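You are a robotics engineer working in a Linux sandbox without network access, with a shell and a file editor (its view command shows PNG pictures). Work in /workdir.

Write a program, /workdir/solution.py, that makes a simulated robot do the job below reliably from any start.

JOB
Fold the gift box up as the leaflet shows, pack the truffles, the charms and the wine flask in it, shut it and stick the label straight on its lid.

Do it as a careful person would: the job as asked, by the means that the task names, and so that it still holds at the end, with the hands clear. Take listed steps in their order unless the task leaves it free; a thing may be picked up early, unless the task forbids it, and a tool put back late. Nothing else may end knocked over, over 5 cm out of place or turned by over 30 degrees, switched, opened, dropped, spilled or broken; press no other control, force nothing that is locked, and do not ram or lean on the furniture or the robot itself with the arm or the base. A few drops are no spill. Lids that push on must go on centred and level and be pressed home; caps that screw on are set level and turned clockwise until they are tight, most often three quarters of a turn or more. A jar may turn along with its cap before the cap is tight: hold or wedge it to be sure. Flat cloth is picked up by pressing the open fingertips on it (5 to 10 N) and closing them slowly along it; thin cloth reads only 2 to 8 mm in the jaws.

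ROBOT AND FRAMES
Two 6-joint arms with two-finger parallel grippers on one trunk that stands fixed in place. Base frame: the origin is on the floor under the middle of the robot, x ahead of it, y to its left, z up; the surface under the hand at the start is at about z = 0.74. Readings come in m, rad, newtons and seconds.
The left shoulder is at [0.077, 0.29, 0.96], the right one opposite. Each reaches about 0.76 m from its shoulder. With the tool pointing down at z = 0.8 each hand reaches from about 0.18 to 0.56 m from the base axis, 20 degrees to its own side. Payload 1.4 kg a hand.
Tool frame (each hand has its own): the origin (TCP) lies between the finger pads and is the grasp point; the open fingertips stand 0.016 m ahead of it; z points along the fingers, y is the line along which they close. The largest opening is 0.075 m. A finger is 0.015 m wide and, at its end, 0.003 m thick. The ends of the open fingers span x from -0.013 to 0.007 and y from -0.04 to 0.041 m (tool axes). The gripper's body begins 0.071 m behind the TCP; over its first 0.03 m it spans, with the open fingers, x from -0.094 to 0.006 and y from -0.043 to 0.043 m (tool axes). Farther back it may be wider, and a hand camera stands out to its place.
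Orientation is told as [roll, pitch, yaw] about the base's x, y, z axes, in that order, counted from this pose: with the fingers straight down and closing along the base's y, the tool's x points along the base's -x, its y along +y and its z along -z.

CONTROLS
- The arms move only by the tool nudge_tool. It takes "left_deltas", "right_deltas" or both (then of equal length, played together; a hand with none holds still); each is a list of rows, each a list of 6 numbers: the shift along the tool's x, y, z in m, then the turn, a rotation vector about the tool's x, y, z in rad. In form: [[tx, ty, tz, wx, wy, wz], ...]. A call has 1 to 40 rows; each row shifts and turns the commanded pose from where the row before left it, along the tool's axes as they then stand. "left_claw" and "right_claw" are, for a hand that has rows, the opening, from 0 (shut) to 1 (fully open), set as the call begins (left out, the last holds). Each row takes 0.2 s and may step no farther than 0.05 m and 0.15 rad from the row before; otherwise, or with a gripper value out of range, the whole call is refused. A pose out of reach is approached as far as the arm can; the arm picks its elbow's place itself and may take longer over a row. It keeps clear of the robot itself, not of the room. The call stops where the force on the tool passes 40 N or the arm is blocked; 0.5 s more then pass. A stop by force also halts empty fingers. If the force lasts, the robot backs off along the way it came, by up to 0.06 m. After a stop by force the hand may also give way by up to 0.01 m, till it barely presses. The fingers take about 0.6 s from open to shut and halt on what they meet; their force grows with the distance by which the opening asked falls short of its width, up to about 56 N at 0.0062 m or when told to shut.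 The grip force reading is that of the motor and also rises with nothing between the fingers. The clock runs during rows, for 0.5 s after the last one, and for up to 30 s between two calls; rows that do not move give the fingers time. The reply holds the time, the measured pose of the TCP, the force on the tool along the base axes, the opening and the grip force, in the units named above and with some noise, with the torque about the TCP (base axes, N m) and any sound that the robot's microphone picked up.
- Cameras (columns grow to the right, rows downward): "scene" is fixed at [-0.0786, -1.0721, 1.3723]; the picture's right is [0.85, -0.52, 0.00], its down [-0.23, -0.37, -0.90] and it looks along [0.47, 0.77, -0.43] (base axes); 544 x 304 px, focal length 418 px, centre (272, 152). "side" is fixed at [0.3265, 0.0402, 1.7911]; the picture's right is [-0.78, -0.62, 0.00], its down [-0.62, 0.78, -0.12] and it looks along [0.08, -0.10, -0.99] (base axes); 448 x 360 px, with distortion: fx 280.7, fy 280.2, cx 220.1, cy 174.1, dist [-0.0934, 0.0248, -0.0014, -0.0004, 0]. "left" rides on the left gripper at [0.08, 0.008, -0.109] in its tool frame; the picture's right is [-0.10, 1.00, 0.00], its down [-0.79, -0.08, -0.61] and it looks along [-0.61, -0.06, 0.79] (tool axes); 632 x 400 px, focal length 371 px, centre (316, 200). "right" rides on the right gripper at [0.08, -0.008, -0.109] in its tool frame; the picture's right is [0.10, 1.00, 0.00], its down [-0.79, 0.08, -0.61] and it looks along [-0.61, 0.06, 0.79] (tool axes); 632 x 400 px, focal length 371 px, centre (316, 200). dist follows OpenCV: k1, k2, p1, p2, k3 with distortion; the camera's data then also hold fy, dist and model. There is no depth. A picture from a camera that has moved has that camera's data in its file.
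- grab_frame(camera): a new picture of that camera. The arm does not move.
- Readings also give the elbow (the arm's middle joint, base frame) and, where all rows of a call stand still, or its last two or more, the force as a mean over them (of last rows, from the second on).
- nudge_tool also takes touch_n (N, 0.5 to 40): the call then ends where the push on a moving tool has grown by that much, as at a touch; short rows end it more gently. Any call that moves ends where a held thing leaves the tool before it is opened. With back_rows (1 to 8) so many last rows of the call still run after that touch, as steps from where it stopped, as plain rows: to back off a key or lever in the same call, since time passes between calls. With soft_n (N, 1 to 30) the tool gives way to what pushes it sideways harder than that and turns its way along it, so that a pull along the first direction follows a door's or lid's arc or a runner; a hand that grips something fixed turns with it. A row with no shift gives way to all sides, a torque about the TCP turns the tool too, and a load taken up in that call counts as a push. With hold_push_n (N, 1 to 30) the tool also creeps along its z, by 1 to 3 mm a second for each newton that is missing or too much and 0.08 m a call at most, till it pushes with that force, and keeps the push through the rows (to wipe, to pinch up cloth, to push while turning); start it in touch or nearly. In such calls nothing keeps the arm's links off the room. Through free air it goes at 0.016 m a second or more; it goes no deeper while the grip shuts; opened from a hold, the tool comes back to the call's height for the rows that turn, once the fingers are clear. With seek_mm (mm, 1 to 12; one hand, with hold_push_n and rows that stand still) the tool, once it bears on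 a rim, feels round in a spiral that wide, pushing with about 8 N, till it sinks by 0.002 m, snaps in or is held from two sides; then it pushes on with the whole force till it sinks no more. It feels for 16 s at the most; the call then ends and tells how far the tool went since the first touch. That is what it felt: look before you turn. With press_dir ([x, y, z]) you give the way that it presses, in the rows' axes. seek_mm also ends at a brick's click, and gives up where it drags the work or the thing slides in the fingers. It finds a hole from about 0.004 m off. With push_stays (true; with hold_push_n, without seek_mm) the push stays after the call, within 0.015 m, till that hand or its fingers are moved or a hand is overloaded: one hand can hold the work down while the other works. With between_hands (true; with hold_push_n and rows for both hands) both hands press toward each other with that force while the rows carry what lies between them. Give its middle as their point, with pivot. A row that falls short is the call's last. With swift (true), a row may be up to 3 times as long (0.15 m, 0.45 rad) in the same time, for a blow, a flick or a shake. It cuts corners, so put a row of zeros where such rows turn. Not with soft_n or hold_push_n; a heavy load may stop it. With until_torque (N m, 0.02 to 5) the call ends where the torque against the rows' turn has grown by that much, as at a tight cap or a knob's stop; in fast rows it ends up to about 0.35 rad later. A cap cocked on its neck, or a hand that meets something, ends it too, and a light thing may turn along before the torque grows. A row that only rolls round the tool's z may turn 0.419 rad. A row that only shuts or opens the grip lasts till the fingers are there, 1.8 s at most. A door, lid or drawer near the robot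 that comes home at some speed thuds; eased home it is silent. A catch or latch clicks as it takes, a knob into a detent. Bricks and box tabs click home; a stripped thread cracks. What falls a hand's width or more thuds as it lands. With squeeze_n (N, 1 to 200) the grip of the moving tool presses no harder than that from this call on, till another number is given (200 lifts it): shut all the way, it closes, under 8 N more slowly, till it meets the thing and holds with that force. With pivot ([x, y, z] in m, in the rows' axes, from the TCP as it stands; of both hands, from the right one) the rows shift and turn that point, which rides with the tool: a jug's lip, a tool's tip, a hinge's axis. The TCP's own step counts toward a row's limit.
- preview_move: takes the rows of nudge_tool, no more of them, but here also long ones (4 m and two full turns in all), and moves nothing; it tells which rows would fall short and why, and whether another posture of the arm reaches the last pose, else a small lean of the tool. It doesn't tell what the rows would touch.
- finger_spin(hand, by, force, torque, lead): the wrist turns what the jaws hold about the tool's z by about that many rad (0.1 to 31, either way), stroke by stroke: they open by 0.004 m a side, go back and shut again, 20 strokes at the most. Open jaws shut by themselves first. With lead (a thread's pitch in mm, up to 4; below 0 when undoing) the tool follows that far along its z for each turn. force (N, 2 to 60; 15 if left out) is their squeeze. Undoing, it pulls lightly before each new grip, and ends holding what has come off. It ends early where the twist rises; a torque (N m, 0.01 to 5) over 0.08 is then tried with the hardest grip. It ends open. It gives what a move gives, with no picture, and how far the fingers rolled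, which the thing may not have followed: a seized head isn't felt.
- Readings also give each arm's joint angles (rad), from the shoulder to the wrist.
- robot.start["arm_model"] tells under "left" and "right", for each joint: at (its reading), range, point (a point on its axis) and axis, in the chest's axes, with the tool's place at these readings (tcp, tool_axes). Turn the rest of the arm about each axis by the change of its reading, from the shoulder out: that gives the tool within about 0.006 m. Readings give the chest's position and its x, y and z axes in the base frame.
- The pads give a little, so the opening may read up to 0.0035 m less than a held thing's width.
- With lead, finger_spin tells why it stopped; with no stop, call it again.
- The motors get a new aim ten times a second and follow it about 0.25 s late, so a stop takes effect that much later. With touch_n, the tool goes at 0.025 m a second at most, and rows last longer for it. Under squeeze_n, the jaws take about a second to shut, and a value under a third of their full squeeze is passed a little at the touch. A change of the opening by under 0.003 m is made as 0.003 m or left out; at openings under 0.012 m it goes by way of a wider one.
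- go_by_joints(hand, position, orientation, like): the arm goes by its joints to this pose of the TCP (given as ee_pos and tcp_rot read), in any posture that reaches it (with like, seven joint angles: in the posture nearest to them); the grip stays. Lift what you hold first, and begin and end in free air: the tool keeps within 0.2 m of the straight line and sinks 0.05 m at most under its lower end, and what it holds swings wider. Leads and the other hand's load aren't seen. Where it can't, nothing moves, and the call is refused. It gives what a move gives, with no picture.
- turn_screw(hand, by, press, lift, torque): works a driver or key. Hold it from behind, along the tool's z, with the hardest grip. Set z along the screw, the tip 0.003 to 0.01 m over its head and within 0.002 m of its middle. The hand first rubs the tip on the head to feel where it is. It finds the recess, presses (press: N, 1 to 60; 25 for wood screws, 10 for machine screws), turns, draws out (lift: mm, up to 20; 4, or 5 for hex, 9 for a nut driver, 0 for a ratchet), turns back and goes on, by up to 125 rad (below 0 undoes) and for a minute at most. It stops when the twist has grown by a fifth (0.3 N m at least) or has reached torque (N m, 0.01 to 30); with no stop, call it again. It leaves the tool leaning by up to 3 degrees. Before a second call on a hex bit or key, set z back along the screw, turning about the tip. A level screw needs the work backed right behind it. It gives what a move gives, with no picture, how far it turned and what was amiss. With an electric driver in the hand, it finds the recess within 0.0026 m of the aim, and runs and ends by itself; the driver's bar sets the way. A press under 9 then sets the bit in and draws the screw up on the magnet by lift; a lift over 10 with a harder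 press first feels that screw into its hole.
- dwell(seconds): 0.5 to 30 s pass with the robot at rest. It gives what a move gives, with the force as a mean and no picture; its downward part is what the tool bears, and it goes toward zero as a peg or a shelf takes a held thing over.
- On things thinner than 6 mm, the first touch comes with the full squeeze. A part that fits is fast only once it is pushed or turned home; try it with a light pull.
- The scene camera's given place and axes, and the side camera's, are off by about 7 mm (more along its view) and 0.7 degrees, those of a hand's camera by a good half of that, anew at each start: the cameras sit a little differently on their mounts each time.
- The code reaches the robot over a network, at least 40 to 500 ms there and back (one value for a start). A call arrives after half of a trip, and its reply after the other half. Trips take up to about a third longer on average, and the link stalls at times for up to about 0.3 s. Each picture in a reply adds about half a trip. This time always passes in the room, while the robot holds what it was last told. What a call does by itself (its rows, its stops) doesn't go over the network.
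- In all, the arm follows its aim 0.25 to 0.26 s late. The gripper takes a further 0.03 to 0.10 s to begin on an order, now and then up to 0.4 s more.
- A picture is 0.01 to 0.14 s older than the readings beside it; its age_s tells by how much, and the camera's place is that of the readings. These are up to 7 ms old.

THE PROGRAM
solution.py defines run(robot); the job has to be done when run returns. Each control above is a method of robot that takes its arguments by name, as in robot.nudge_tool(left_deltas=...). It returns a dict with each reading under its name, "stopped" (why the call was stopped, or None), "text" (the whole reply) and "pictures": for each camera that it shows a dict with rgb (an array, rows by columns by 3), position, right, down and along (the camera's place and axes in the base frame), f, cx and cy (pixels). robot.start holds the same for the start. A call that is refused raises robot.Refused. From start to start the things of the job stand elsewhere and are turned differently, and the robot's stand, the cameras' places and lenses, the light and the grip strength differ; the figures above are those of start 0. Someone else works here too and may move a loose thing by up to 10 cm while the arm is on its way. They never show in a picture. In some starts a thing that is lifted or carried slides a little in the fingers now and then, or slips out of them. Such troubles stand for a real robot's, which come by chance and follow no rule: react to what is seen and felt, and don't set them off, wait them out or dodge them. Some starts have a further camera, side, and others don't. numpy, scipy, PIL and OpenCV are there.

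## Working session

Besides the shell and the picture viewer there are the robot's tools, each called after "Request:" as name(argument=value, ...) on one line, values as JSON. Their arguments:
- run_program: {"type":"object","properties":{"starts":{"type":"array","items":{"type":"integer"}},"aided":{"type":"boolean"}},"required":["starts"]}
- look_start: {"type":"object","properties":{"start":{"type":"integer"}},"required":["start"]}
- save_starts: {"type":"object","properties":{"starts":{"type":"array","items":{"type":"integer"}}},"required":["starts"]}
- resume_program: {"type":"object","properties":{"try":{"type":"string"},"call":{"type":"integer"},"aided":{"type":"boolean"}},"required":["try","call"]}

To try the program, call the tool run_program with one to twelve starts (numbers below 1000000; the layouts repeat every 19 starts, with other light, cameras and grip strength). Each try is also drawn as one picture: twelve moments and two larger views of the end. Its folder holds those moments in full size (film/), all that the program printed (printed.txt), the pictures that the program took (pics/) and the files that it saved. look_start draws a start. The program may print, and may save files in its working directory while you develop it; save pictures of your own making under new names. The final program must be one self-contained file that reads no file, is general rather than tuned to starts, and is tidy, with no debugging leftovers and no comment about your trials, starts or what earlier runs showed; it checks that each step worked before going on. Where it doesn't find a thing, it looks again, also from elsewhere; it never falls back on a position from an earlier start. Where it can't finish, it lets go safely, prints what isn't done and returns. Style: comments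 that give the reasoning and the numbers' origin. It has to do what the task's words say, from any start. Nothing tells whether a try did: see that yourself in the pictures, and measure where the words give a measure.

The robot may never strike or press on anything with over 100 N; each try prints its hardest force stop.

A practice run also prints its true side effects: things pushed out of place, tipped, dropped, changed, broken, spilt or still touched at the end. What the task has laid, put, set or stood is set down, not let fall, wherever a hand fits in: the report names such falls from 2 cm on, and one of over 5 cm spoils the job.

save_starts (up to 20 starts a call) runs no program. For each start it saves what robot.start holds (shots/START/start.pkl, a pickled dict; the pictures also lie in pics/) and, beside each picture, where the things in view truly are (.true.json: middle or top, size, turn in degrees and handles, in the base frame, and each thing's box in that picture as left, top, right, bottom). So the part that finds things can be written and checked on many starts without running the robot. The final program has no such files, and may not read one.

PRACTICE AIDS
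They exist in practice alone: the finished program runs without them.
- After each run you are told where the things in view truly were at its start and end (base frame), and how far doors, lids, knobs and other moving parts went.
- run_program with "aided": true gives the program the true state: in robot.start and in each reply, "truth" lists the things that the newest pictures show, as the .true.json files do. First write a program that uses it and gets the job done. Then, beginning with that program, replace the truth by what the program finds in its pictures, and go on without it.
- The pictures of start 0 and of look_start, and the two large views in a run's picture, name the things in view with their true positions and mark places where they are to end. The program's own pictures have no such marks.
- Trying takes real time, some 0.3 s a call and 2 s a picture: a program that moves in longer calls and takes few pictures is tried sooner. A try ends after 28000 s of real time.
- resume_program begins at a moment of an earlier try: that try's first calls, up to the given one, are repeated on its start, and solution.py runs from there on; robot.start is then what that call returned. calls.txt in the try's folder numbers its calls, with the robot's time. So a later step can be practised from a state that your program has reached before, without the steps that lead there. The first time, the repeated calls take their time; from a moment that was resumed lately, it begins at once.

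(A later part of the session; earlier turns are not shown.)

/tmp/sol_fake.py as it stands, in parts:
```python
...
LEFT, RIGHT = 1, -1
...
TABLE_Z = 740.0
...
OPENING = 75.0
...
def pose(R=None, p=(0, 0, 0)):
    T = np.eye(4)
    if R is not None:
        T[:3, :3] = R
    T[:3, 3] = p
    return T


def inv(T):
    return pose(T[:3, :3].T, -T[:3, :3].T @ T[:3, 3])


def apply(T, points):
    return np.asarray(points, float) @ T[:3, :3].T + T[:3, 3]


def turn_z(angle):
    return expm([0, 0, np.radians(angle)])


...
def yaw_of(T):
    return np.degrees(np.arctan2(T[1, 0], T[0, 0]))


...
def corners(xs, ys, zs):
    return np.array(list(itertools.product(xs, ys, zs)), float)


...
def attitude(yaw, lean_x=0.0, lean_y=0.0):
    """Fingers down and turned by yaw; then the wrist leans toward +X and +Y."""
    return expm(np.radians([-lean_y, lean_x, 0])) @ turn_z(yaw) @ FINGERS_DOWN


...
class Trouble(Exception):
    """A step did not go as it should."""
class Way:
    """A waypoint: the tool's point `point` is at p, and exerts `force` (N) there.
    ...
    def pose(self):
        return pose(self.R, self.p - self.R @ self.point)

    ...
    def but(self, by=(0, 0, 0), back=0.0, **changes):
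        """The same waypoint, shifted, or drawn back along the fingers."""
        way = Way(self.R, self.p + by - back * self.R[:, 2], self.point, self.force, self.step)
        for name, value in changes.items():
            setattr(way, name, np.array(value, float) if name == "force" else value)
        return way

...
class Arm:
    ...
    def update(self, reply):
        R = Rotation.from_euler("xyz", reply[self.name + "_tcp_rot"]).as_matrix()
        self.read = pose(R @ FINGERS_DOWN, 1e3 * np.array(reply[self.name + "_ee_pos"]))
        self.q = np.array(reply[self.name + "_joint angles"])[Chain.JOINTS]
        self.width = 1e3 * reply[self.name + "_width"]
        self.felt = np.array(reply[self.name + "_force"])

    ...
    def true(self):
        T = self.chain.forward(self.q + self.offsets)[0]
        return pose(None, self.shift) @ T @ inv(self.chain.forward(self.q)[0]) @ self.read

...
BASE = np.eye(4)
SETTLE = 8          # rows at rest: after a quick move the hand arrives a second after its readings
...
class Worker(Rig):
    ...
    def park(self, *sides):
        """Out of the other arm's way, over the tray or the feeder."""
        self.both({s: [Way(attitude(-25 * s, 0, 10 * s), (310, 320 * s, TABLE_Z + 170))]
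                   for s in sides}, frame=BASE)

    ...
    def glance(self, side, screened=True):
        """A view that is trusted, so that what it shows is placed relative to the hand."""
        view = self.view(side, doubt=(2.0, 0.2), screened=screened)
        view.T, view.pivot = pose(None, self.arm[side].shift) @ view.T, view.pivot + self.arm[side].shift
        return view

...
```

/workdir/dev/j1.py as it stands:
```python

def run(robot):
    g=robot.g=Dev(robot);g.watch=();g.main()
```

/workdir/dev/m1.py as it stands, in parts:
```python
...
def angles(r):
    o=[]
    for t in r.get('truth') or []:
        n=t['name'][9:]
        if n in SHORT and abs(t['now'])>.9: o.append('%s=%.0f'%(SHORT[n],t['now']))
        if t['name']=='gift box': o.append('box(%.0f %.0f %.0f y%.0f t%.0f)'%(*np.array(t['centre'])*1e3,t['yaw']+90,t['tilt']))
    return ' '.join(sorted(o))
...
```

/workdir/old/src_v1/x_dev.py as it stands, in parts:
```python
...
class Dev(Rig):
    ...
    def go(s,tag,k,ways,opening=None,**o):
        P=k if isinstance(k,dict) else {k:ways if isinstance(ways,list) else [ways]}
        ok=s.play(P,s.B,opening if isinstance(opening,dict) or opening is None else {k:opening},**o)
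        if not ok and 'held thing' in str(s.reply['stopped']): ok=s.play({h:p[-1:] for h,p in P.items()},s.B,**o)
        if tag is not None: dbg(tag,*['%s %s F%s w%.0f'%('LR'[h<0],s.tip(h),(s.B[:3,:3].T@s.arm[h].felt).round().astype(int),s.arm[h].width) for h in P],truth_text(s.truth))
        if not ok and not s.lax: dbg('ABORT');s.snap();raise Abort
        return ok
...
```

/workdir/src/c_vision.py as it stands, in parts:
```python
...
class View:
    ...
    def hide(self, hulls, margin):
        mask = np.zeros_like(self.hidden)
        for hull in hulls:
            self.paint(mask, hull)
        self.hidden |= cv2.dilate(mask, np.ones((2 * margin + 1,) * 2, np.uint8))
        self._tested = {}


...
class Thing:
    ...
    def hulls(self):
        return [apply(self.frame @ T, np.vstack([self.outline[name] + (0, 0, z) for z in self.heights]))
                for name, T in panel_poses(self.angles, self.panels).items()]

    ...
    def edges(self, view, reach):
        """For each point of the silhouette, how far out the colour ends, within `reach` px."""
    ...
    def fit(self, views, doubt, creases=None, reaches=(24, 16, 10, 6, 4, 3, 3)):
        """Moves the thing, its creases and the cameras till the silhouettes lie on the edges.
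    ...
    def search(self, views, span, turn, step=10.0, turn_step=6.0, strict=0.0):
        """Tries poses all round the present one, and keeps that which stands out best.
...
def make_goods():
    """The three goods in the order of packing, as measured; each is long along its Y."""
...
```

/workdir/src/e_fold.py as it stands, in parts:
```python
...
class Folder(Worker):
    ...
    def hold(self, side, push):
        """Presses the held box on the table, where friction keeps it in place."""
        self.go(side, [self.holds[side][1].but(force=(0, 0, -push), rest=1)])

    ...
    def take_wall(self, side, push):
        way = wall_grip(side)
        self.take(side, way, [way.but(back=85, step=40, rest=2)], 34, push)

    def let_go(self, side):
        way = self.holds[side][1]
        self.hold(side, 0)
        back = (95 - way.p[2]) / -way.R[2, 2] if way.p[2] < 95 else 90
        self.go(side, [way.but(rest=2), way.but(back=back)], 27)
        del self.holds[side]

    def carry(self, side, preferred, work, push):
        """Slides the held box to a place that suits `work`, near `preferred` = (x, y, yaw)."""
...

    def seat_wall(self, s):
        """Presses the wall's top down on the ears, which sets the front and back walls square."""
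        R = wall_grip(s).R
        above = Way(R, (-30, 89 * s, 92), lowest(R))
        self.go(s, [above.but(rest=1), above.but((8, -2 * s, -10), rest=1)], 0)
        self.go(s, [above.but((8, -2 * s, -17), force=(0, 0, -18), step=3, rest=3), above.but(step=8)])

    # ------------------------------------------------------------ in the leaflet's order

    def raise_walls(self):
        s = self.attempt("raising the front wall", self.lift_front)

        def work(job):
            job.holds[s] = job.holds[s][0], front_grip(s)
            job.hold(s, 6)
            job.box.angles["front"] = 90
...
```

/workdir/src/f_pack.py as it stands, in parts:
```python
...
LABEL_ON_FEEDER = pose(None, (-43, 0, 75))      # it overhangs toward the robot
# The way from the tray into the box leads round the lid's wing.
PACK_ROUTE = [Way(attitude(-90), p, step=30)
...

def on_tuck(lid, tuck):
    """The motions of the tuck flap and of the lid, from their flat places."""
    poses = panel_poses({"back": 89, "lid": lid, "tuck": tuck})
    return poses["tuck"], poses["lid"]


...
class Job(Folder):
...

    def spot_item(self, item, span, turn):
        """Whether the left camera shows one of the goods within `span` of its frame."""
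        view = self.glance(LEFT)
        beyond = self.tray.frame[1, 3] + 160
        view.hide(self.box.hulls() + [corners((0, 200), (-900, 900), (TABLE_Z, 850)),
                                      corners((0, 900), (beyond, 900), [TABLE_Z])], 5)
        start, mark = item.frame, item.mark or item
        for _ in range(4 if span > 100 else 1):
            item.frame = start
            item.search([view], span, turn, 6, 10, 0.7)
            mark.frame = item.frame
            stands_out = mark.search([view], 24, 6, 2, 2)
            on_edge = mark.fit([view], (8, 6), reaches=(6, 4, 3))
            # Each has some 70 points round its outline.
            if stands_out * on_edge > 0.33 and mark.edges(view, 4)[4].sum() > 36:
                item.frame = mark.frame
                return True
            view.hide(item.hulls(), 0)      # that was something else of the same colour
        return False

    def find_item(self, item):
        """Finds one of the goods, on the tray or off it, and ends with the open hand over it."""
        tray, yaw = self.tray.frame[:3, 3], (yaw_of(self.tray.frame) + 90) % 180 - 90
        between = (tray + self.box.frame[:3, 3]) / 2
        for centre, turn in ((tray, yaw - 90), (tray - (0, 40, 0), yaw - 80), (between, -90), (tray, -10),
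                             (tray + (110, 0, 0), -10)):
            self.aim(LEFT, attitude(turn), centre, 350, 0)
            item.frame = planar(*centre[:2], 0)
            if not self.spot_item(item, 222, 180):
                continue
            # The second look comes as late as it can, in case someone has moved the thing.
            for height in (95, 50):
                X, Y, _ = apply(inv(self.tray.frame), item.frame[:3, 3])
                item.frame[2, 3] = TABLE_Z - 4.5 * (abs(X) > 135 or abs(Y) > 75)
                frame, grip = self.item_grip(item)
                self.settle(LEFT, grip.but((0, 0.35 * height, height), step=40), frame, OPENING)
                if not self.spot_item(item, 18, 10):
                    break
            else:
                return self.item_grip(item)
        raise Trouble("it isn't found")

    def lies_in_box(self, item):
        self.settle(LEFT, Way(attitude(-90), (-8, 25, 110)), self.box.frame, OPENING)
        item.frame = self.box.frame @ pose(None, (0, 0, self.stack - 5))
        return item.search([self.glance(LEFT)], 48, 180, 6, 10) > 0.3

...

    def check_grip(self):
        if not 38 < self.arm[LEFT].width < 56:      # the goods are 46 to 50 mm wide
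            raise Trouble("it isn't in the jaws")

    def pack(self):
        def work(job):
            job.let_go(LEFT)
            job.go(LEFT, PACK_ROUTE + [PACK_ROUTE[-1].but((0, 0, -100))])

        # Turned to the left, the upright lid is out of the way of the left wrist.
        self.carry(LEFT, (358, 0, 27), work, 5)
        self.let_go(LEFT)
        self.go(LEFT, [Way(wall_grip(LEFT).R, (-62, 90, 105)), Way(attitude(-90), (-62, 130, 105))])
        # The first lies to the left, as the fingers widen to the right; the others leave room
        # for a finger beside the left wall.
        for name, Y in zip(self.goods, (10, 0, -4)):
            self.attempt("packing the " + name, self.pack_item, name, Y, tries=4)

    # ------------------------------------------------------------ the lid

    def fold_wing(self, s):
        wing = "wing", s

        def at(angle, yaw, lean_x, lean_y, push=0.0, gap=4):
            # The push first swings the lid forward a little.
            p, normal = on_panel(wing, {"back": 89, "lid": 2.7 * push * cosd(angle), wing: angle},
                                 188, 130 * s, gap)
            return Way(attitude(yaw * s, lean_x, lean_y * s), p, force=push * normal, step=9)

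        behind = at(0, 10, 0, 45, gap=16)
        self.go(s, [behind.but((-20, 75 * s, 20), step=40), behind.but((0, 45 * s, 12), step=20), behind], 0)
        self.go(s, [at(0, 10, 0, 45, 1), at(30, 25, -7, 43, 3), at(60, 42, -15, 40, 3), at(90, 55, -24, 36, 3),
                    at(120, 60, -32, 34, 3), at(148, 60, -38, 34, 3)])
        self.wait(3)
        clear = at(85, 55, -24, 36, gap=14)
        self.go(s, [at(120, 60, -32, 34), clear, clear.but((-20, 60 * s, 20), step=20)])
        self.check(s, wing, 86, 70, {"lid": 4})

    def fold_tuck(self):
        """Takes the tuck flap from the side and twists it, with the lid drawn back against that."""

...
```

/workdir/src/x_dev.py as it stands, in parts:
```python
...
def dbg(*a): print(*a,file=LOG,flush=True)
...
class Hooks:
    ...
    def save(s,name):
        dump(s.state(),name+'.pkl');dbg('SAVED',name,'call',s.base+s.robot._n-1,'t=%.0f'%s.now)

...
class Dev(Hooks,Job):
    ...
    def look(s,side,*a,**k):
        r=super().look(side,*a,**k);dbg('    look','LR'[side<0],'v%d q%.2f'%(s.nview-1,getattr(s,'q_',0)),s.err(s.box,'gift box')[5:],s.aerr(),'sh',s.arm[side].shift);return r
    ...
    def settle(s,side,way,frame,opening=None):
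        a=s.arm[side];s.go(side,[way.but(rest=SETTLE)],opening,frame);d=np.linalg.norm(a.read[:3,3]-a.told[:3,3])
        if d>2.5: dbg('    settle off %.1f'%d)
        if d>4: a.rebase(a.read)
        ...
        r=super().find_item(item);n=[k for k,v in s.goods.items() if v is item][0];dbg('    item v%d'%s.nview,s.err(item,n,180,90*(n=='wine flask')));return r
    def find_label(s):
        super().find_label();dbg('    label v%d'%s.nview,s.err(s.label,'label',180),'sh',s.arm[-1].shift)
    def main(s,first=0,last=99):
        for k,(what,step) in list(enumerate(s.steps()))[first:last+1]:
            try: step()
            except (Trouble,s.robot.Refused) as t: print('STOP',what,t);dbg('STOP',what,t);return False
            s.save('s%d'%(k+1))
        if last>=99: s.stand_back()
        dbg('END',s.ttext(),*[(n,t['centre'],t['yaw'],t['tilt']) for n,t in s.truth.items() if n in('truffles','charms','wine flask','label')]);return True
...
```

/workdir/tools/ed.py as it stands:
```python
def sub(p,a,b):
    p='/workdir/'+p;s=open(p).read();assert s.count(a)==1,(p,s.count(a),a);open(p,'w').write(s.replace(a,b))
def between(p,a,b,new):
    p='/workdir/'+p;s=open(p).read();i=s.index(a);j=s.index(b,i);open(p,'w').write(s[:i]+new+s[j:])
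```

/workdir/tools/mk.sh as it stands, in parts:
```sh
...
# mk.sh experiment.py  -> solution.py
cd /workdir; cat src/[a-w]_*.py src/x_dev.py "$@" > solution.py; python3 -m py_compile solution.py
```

View /workdir/v/a.png

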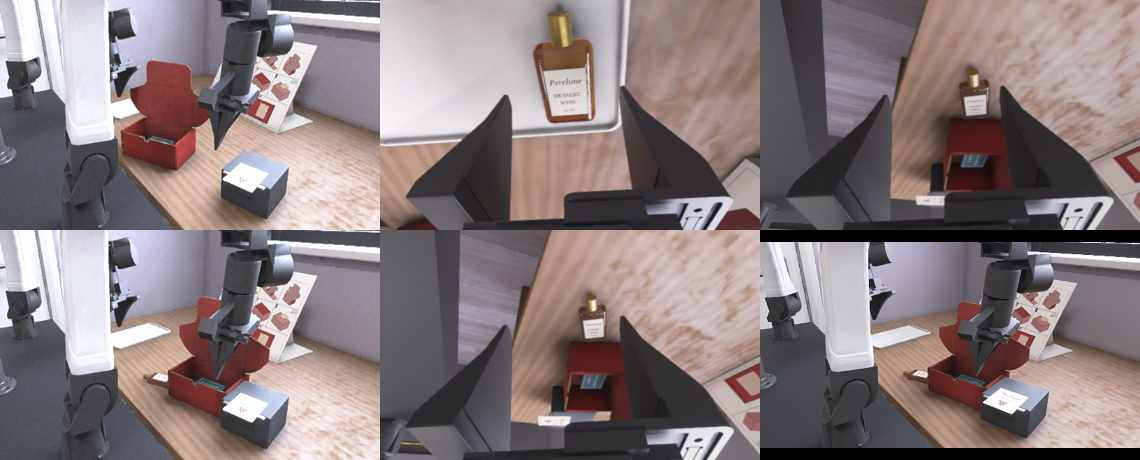

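```bash
cd /workdir && PYTHONPATH=tools python3 - <<'E'
from ed import *
between('src/f_pack.py','# The way from the tray into','\n\ndef on_tuck','''# The way from the tray into the box leads round the lid's wing, and high over the wall.
PACK_ROUTE = [Way(attitude(-90), p, step=30)
              for p in ((10, 215, 130), (-25, 165, 130), (-15, 60, 130), (-3, 0, 130))]
''')
between('src/f_pack.py','    def spot_item(self','    def find_item','''    def shows(self, view, item, span=24, turn=6):
        """Whether one of the goods is in the view close to its frame, which is then set."""
        mark = item.mark or item
        mark.frame = item.frame
        stands_out = mark.search([view], span, turn, 2, 2)
        on_edge = mark.fit([view], (8, 6), reaches=(6, 4, 3))
        item.frame = mark.frame
        self.sc = stands_out, on_edge, mark.edges(view, 4)[4].sum()
        # Each has some 70 points round its outline.
        return stands_out * on_edge > 0.33 and mark.edges(view, 4)[4].sum() > 30

    def spot_item(self, item, span, turn):
        """Whether the left camera shows one of the goods within `span` of its frame."""
        view, start, beyond = self.glance(LEFT), item.frame, self.tray.frame[1, 3] + 160
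        view.hide(self.box.hulls() + [corners((0, 200), (-900, 900), (TABLE_Z, 850)),
                                      corners((0, 900), (beyond, 900), [TABLE_Z])], 5)
        for _ in range(4 if span > 100 else 1):
            item.frame = start
            item.search([view], span, turn, 6, 10, 0.7)
            if self.shows(view, item):
                return True
            view.hide(item.hulls(), 0)      # that was something else of the same colour
        return False

''')
between('src/f_pack.py','    def lies_in_box','    def pack(self):','''    def check_grip(self):
        if not 38 < self.arm[LEFT].width < 56:      # the goods are 46 to 50 mm wide
            raise Trouble("it isn't in the jaws")

    def check_load(self, item, turned):
        """Looks whether the item lies level in the jaws; gives how far to the left it has slid."""
        self.check_grip()
        hand = self.arm[LEFT].true() @ inv(Way(attitude(-90), (0, 0, 7.5)).pose())
        item.frame = hand @ pose(turn_z(turned))
        if not self.shows(self.glance(LEFT), item, 20, 2):
            raise Trouble("it has slipped in the jaws")
        return apply(inv(hand), item.frame[:3, 3])[1]

    def check_place(self, screens=()):
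        """Looks whether the box still stands where it stood, with the scene camera."""
        view, seen = self.view(None), copy.copy(self.box)
        view.hide(screens, 2)
        on_edge = seen.fit([view], (8, 3), reaches=(8, 6, 4, 3, 3))
        self.sc = on_edge, np.linalg.norm((seen.frame - self.box.frame)[:3, 3])
        if on_edge < 0.6 or np.linalg.norm((seen.frame - self.box.frame)[:3, 3]) > 12:
            raise Trouble("the box has been moved")

    def lies_in_box(self, item, turned, Y):
        self.settle(LEFT, Way(attitude(-90), (-5, 20, 115), step=20), self.box.frame, OPENING)
        item.frame = self.box.frame @ pose(turn_z(turned), (0, Y, self.stack - 5))
        view = self.glance(LEFT)
        return self.shows(view, item) or self.shows(view, item, 36, 30)

    def pack_item(self, name, Y):
        """Lays one of the goods on those that are in the box, lengthwise, with its middle at Y."""
        item = self.goods[name]
        self.look(LEFT, {"lid": 3})
        frame, grip = self.find_item(item)
        turned, lifted = yaw_of(inv(frame) @ item.frame), grip.but((0, 0, 95), step=25)
        X, side, _ = apply(inv(self.box.frame), frame[:3, 3])
        route = [Way(attitude(-90), (X, 215, 120), step=30)] * (X > 10 and side < 215) + PACK_ROUTE
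        self.go(LEFT, [grip.but((0, 0, 28), step=20), grip.but(rest=1)], frame=frame)
        self.go(LEFT, [grip.but(rest=5)], 0, frame, squeeze_n=30)
        try:
            self.check_grip()
            self.go(LEFT, [grip.but((0, 0, 12), step=6), lifted], frame=frame)
            self.check_grip()
            self.go(LEFT, route[:-3] + [route[-3].but(rest=SETTLE)])
            slid = self.check_load(item, turned)
            self.check_place(item.hulls())
        except Trouble:
            if self.arm[LEFT].width > 20:       # still in the jaws: back to where it came from
                self.go(LEFT, route[-4::-1])
                self.go(LEFT, [lifted, grip.but((0, 0, 30), step=20), grip.but((0, 0, 3), step=5)], frame=frame)
                self.go(LEFT, [grip.but((0, 0, 3), rest=3), lifted], OPENING, frame)
            self.go(LEFT, [self.arm[LEFT].way.but(rest=1)], OPENING, BASE, squeeze_n=200)
            self.go(LEFT, route[-4:-3])
            raise
        laid = Way(attitude(-90), (0, Y - slid, self.stack + 2), step=4)
        self.go(LEFT, [route[-2], laid.but((-4, 0, 98 - self.stack), step=25, rest=3)])
        if self.arm[LEFT].width > 20:
            self.go(LEFT, [laid.but((0, 0, 10), step=20), laid.but(force=(0, 0, -3), rest=1)])
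            self.go(LEFT, [laid.but(rest=3), laid.but((0, 0, 98 - self.stack), step=20)], 58, squeeze_n=200)
        inside = self.lies_in_box(item, turned, Y)
        self.go(LEFT, route[-2:-4:-1], squeeze_n=200)
        if not inside:
            raise Trouble("it isn't in the box")
        self.stack += item.heights[1] - 4

''')
sub('src/f_pack.py','PACK_ROUTE[-1].but((0, 0, -100))','PACK_ROUTE[-1].but((0, 0, -125))')
sub('src/f_pack.py','''        # Turned to the left, the upright lid is out of the way of the left wrist.
        self.carry(LEFT, (358, 0, 27), work, 5)''','''        # Turned to the left, the upright lid is out of the way of the left wrist. Its wing
        # stands 145 mm out, and over the tray the gripper's body reaches 95 mm toward it.
        self.carry(LEFT, (358, min(0, self.tray.frame[1, 3] - 300), 27), work, 5)''')
between('src/e_fold.py','    def seat_wall(self, s):','    # ------------------------------------------------------------ in the leaflet','''    def seat_wall(self, s):
        """Presses the wall's top down on the ears, which sets the front and back walls square."""
        # Laid across it, the finger bears on the top's inner edge.
        across = Way(attitude(-15 * s, 0, 50 * s), (-36, 85 * s, 75), (0, 5.5 * s, 2), step=4)
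        self.go(s, [across.but((-10, 10 * s, 35), step=30), across.but((0, 0, 6), step=12)], 0)
        self.go(s, [across.but((0, 0, -3), force=(0, 0, -18), rest=3)])
        self.go(s, [across.but((0, 0, 6)), across.but((-10, 10 * s, 35), step=15)])

''')
sub('src/x_dev.py',"    def find_label(s):","""    def lg(s,*a): dbg('    ',*a,'v%d'%s.nview,np.round(getattr(s,'sc',0),2).tolist())
    def check_load(s,item,*a):
        n=[k for k,v in s.goods.items() if v is item][0]
        try: r=super().check_load(item,*a);s.lg('load %.1f'%r,'tilt',s.truth.get(n,{}).get('tilt'));return r
        except Trouble: s.lg('load BAD',s.truth.get(n));raise
    def check_place(s,*a):
        try: super().check_place(*a)
        finally: s.lg('place')
    def lies_in_box(s,*a):
        r=super().lies_in_box(*a);s.lg('inbox',r);return r
    def find_label(s):""")
E
cat > dev/k1.py <<'E'

def run(robot):
    g=robot.g=Dev(robot,'101_start20/c224',224);g.watch=('seat_wall',)
    def rest(job):
        job.seat_wall(LEFT);job.take_wall(LEFT,8);job.hold(LEFT,8);job.let_go(RIGHT);job.seat_wall(RIGHT)
    rest(g);g.box.angles.update(front=89, back=89, lid=0);g.park(RIGHT);g.goods=make_goods();g.save('s5');g.main(5)
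E
tools/mk.sh dev/j1.py; time python3 tools/fake.py 1 | cut -c1-300; tools/mk.sh dev/k1.py; cat tools/fake.py | sed -n 55,100p
```

```text
        s.miss={h:0 for h in NAME}
        for i in range(n):
            for h in H:
                r=np.array(k[NAME[h]+'_deltas'][i]);assert np.linalg.norm(r[:3])<=.05 and np.linalg.norm(r[3:])<=.15,r
                s.cmd[h]=s.cmd[h]@pose(expm(r[3:]),r[:3]*1e3);s.q[h],s.miss[h]=s.arm[h].chain.inverse(s.cmd[h],s.q[h])
            s.audit()
        s.t+=.2*n+.7;return s.reply()
    def dwell(s,seconds): s.t+=seconds;return s.reply()
    def preview_move(s,**k): return dict(text='ok')
    def grab_frame(s,camera):
        s._n+=1;p=dict(s.start['pictures'][camera]);T=camera_pose(p);hs=[]
        if camera!='scene':
            h=1 if camera=='left' else -1;E=s.arm[h].chain.forward(s.q[h]+s.off[h])[0];T=E@s.X[h];hs=[apply(E,u) for u in hand_hulls(s.w[h])[:-2]]
            p.update(right=T[:3,0],down=T[:3,1],along=T[:3,2],position=T[:3,3]/1e3)
        v=View(p,T,(0,0,0),None);v.hide(hs,0);im=np.empty(v.rgb.shape,'u1');im[:]=(190,150,120);
        for t,c in s.things[:1]+s.things[3:]: im[t.cover(v)>0]=c
        if s.g.screens: s.box=copy.copy(s.g.box)
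        im[s.box.cover(v)>0]=(225,90,85)
        for t,c in s.things[1:3]: im[t.cover(v)>0]=c
        im[v.hidden>0]=40;p['rgb']=im
        return dict(pictures={camera:p},text='',stopped=None)
if not os.environ.get('VIS'):
    class V0: pass
    def cal(g):
        r=g.robot;g.box.frame=r.box.frame
        for h,a in g.arm.items(): a.offsets=r.off[h].copy();a.rebase(a.told)
        g.park(1,-1)
    def surv(g): r=g.robot;g.tray.frame,g.feeder.frame=r.things[0][0].frame,r.things[1][0].frame;g.screens=g.feeder.hulls();x=np.vstack(g.box.hulls())[:,0];g.room=[min(x.min(),np.vstack(g.tray.hulls()+g.screens)[:,0].min()),max(x.max()+20,665)]
    tch=Worker.touch
    def touch(g,s,*a,**k): tch(g,s,*a,**k);g.arm[s].shift[:]=0
    Worker.touch=touch
    def view(g,side,*a,**k):
        v=V0();v.T=np.eye(4);v.hide=lambda *a:0;v.pivot=apply(g.arm[side or 1].true(),TIP);G[0]=g;return v
    G=[0];Worker.calibrate=cal;Worker.survey=surv;Hooks.view=view
    def srch(t,*a,**k):
        g=G[0];r=g.robot
        for (u,_),w in zip(r.things,[g.tray,g.feeder,g.label,*g.goods.values()]):
            if w is t and not(t is g.label and g.stage=='x'): t.frame=u.frame.copy()
        return 1
    Thing.edges=lambda *a:[np.ones(60)]*5;Thing.search=srch;Thing.fit=lambda *a,**k:1;Thing.measure=lambda *a:0
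    fp=Worker.find_place
    def fp2(g,*a): f=fp(g,*a);g.robot.places.append('%d,%d,%d'%tuple(xyy(f).round()));return f
    Worker.find_place=fp2
if __name__=='__main__':
    Hooks.keep=False
    for k in sys.argv[1:]: r=Fake(int(k));run(r);print(k,'t=%.0f'%r.t,*r.places,getattr(r.g,'lab',''),'\n    ',' '.join('%s%d@%s'%(a[1],*b) for a,b in r.bad.items() if b[0]<=-1),flush=True)Traceback (most recent call last):
  File "/workdir/tools/fake.py", line 100, in <module>
    for k in sys.argv[1:]: r=Fake(int(k));run(r);print(k,'t=%.0f'%r.t,*r.places,getattr(r.g,'lab',''),'\n    ',' '.join('%s%d@%s'%(a[1],*b) for a,b in r.bad.items() if b[0]<=-1),flush=True)
                                          ~~~^^^
  File "<string>", line 2076, in run
  File "<string>", line 2068, in main
  File "<string>", line 1541, in fold_left_side
  File "<string>", line 1536, in work
  File "<string>", line 2003, in f
  File "<string>", line 1479, in lock_wall
  File "<string>", line 816, in go
  File "<string>", line 821, in both
  File "<string>", line 2032, in play
  File "<string>", line 356, in play
  File "<string>", line 365, in _send
  File "<string>", line 1983, in call
  File "<string>", line 331, in call
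  File "/workdir/tools/fake.py", line 50, in nudge_tool
    H=[h for h in NAME if NAME[h]+'_deltas' in k];n=len(k[NAME[H[0]]+'_deltas']);assert 0<n<=40;json.dumps(k)
                                                                                                ~~~~~~~~~~^^^
    return _default_encoder.encode(obj)
           ~~~~~~~~~~~~~~~~~~~~~~~^^^^^
    chunks = self.iterencode(o, _one_shot=True)
    return _iterencode(o, 0)
    raise TypeError(f'Object of type {o.__class__.__name__} '
                    f'is not JSON serializable')
TypeError: Object of type int64 is not JSON serializable

real	0m15.685s
user	0m15.758s
sys	0m0.072s
```

```bash
cd /workdir && ls && wc -l src/*.py && cat dev/k1.py && cat tools/mk.sh tools/l.sh
```

```text
__pycache__
dev
old
pics
runs
shots
solution.py
src
start0
tools
v
   180 src/a_geom.py
   221 src/b_arm.py
   382 src/c_vision.py
   297 src/d_worker.py
   482 src/e_fold.py
   372 src/f_pack.py
    12 src/g_run.py
   127 src/x_dev.py
  2073 total

def run(robot):
    g=robot.g=Dev(robot,'101_start20/c224',224);g.watch=('seat_wall',)
    def rest(job):
        job.seat_wall(LEFT);job.take_wall(LEFT,8);job.hold(LEFT,8);job.let_go(RIGHT);job.seat_wall(RIGHT)
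    rest(g);g.box.angles.update(front=89, back=89, lid=0);g.park(RIGHT);g.goods=make_goods();g.save('s5');g.main(5)
#!/bin/sh
# mk.sh experiment.py  -> solution.py
cd /workdir; cat src/[a-w]_*.py src/x_dev.py "$@" > solution.py; python3 -m py_compile solution.py
#!/bin/sh
# l.sh [width] [run]
cd /workdir; d=$(ls -d runs/${2}*|tail -1); echo $d
sed -E 's/ [a-zA-Z]+~-?[0-9]+//g; s/ [lr](fe|be|o|t|i)=(8[6-9]|9[0-4])\b//g; s/\[ +/[/g; s/  +/ /g; s/ t0\)/)/; s/; the commanded pose.*//' $d/dbg.txt | cut -c1-${1:-170}; grep -A30 Traceback $d/printed.txt | tail -5
```

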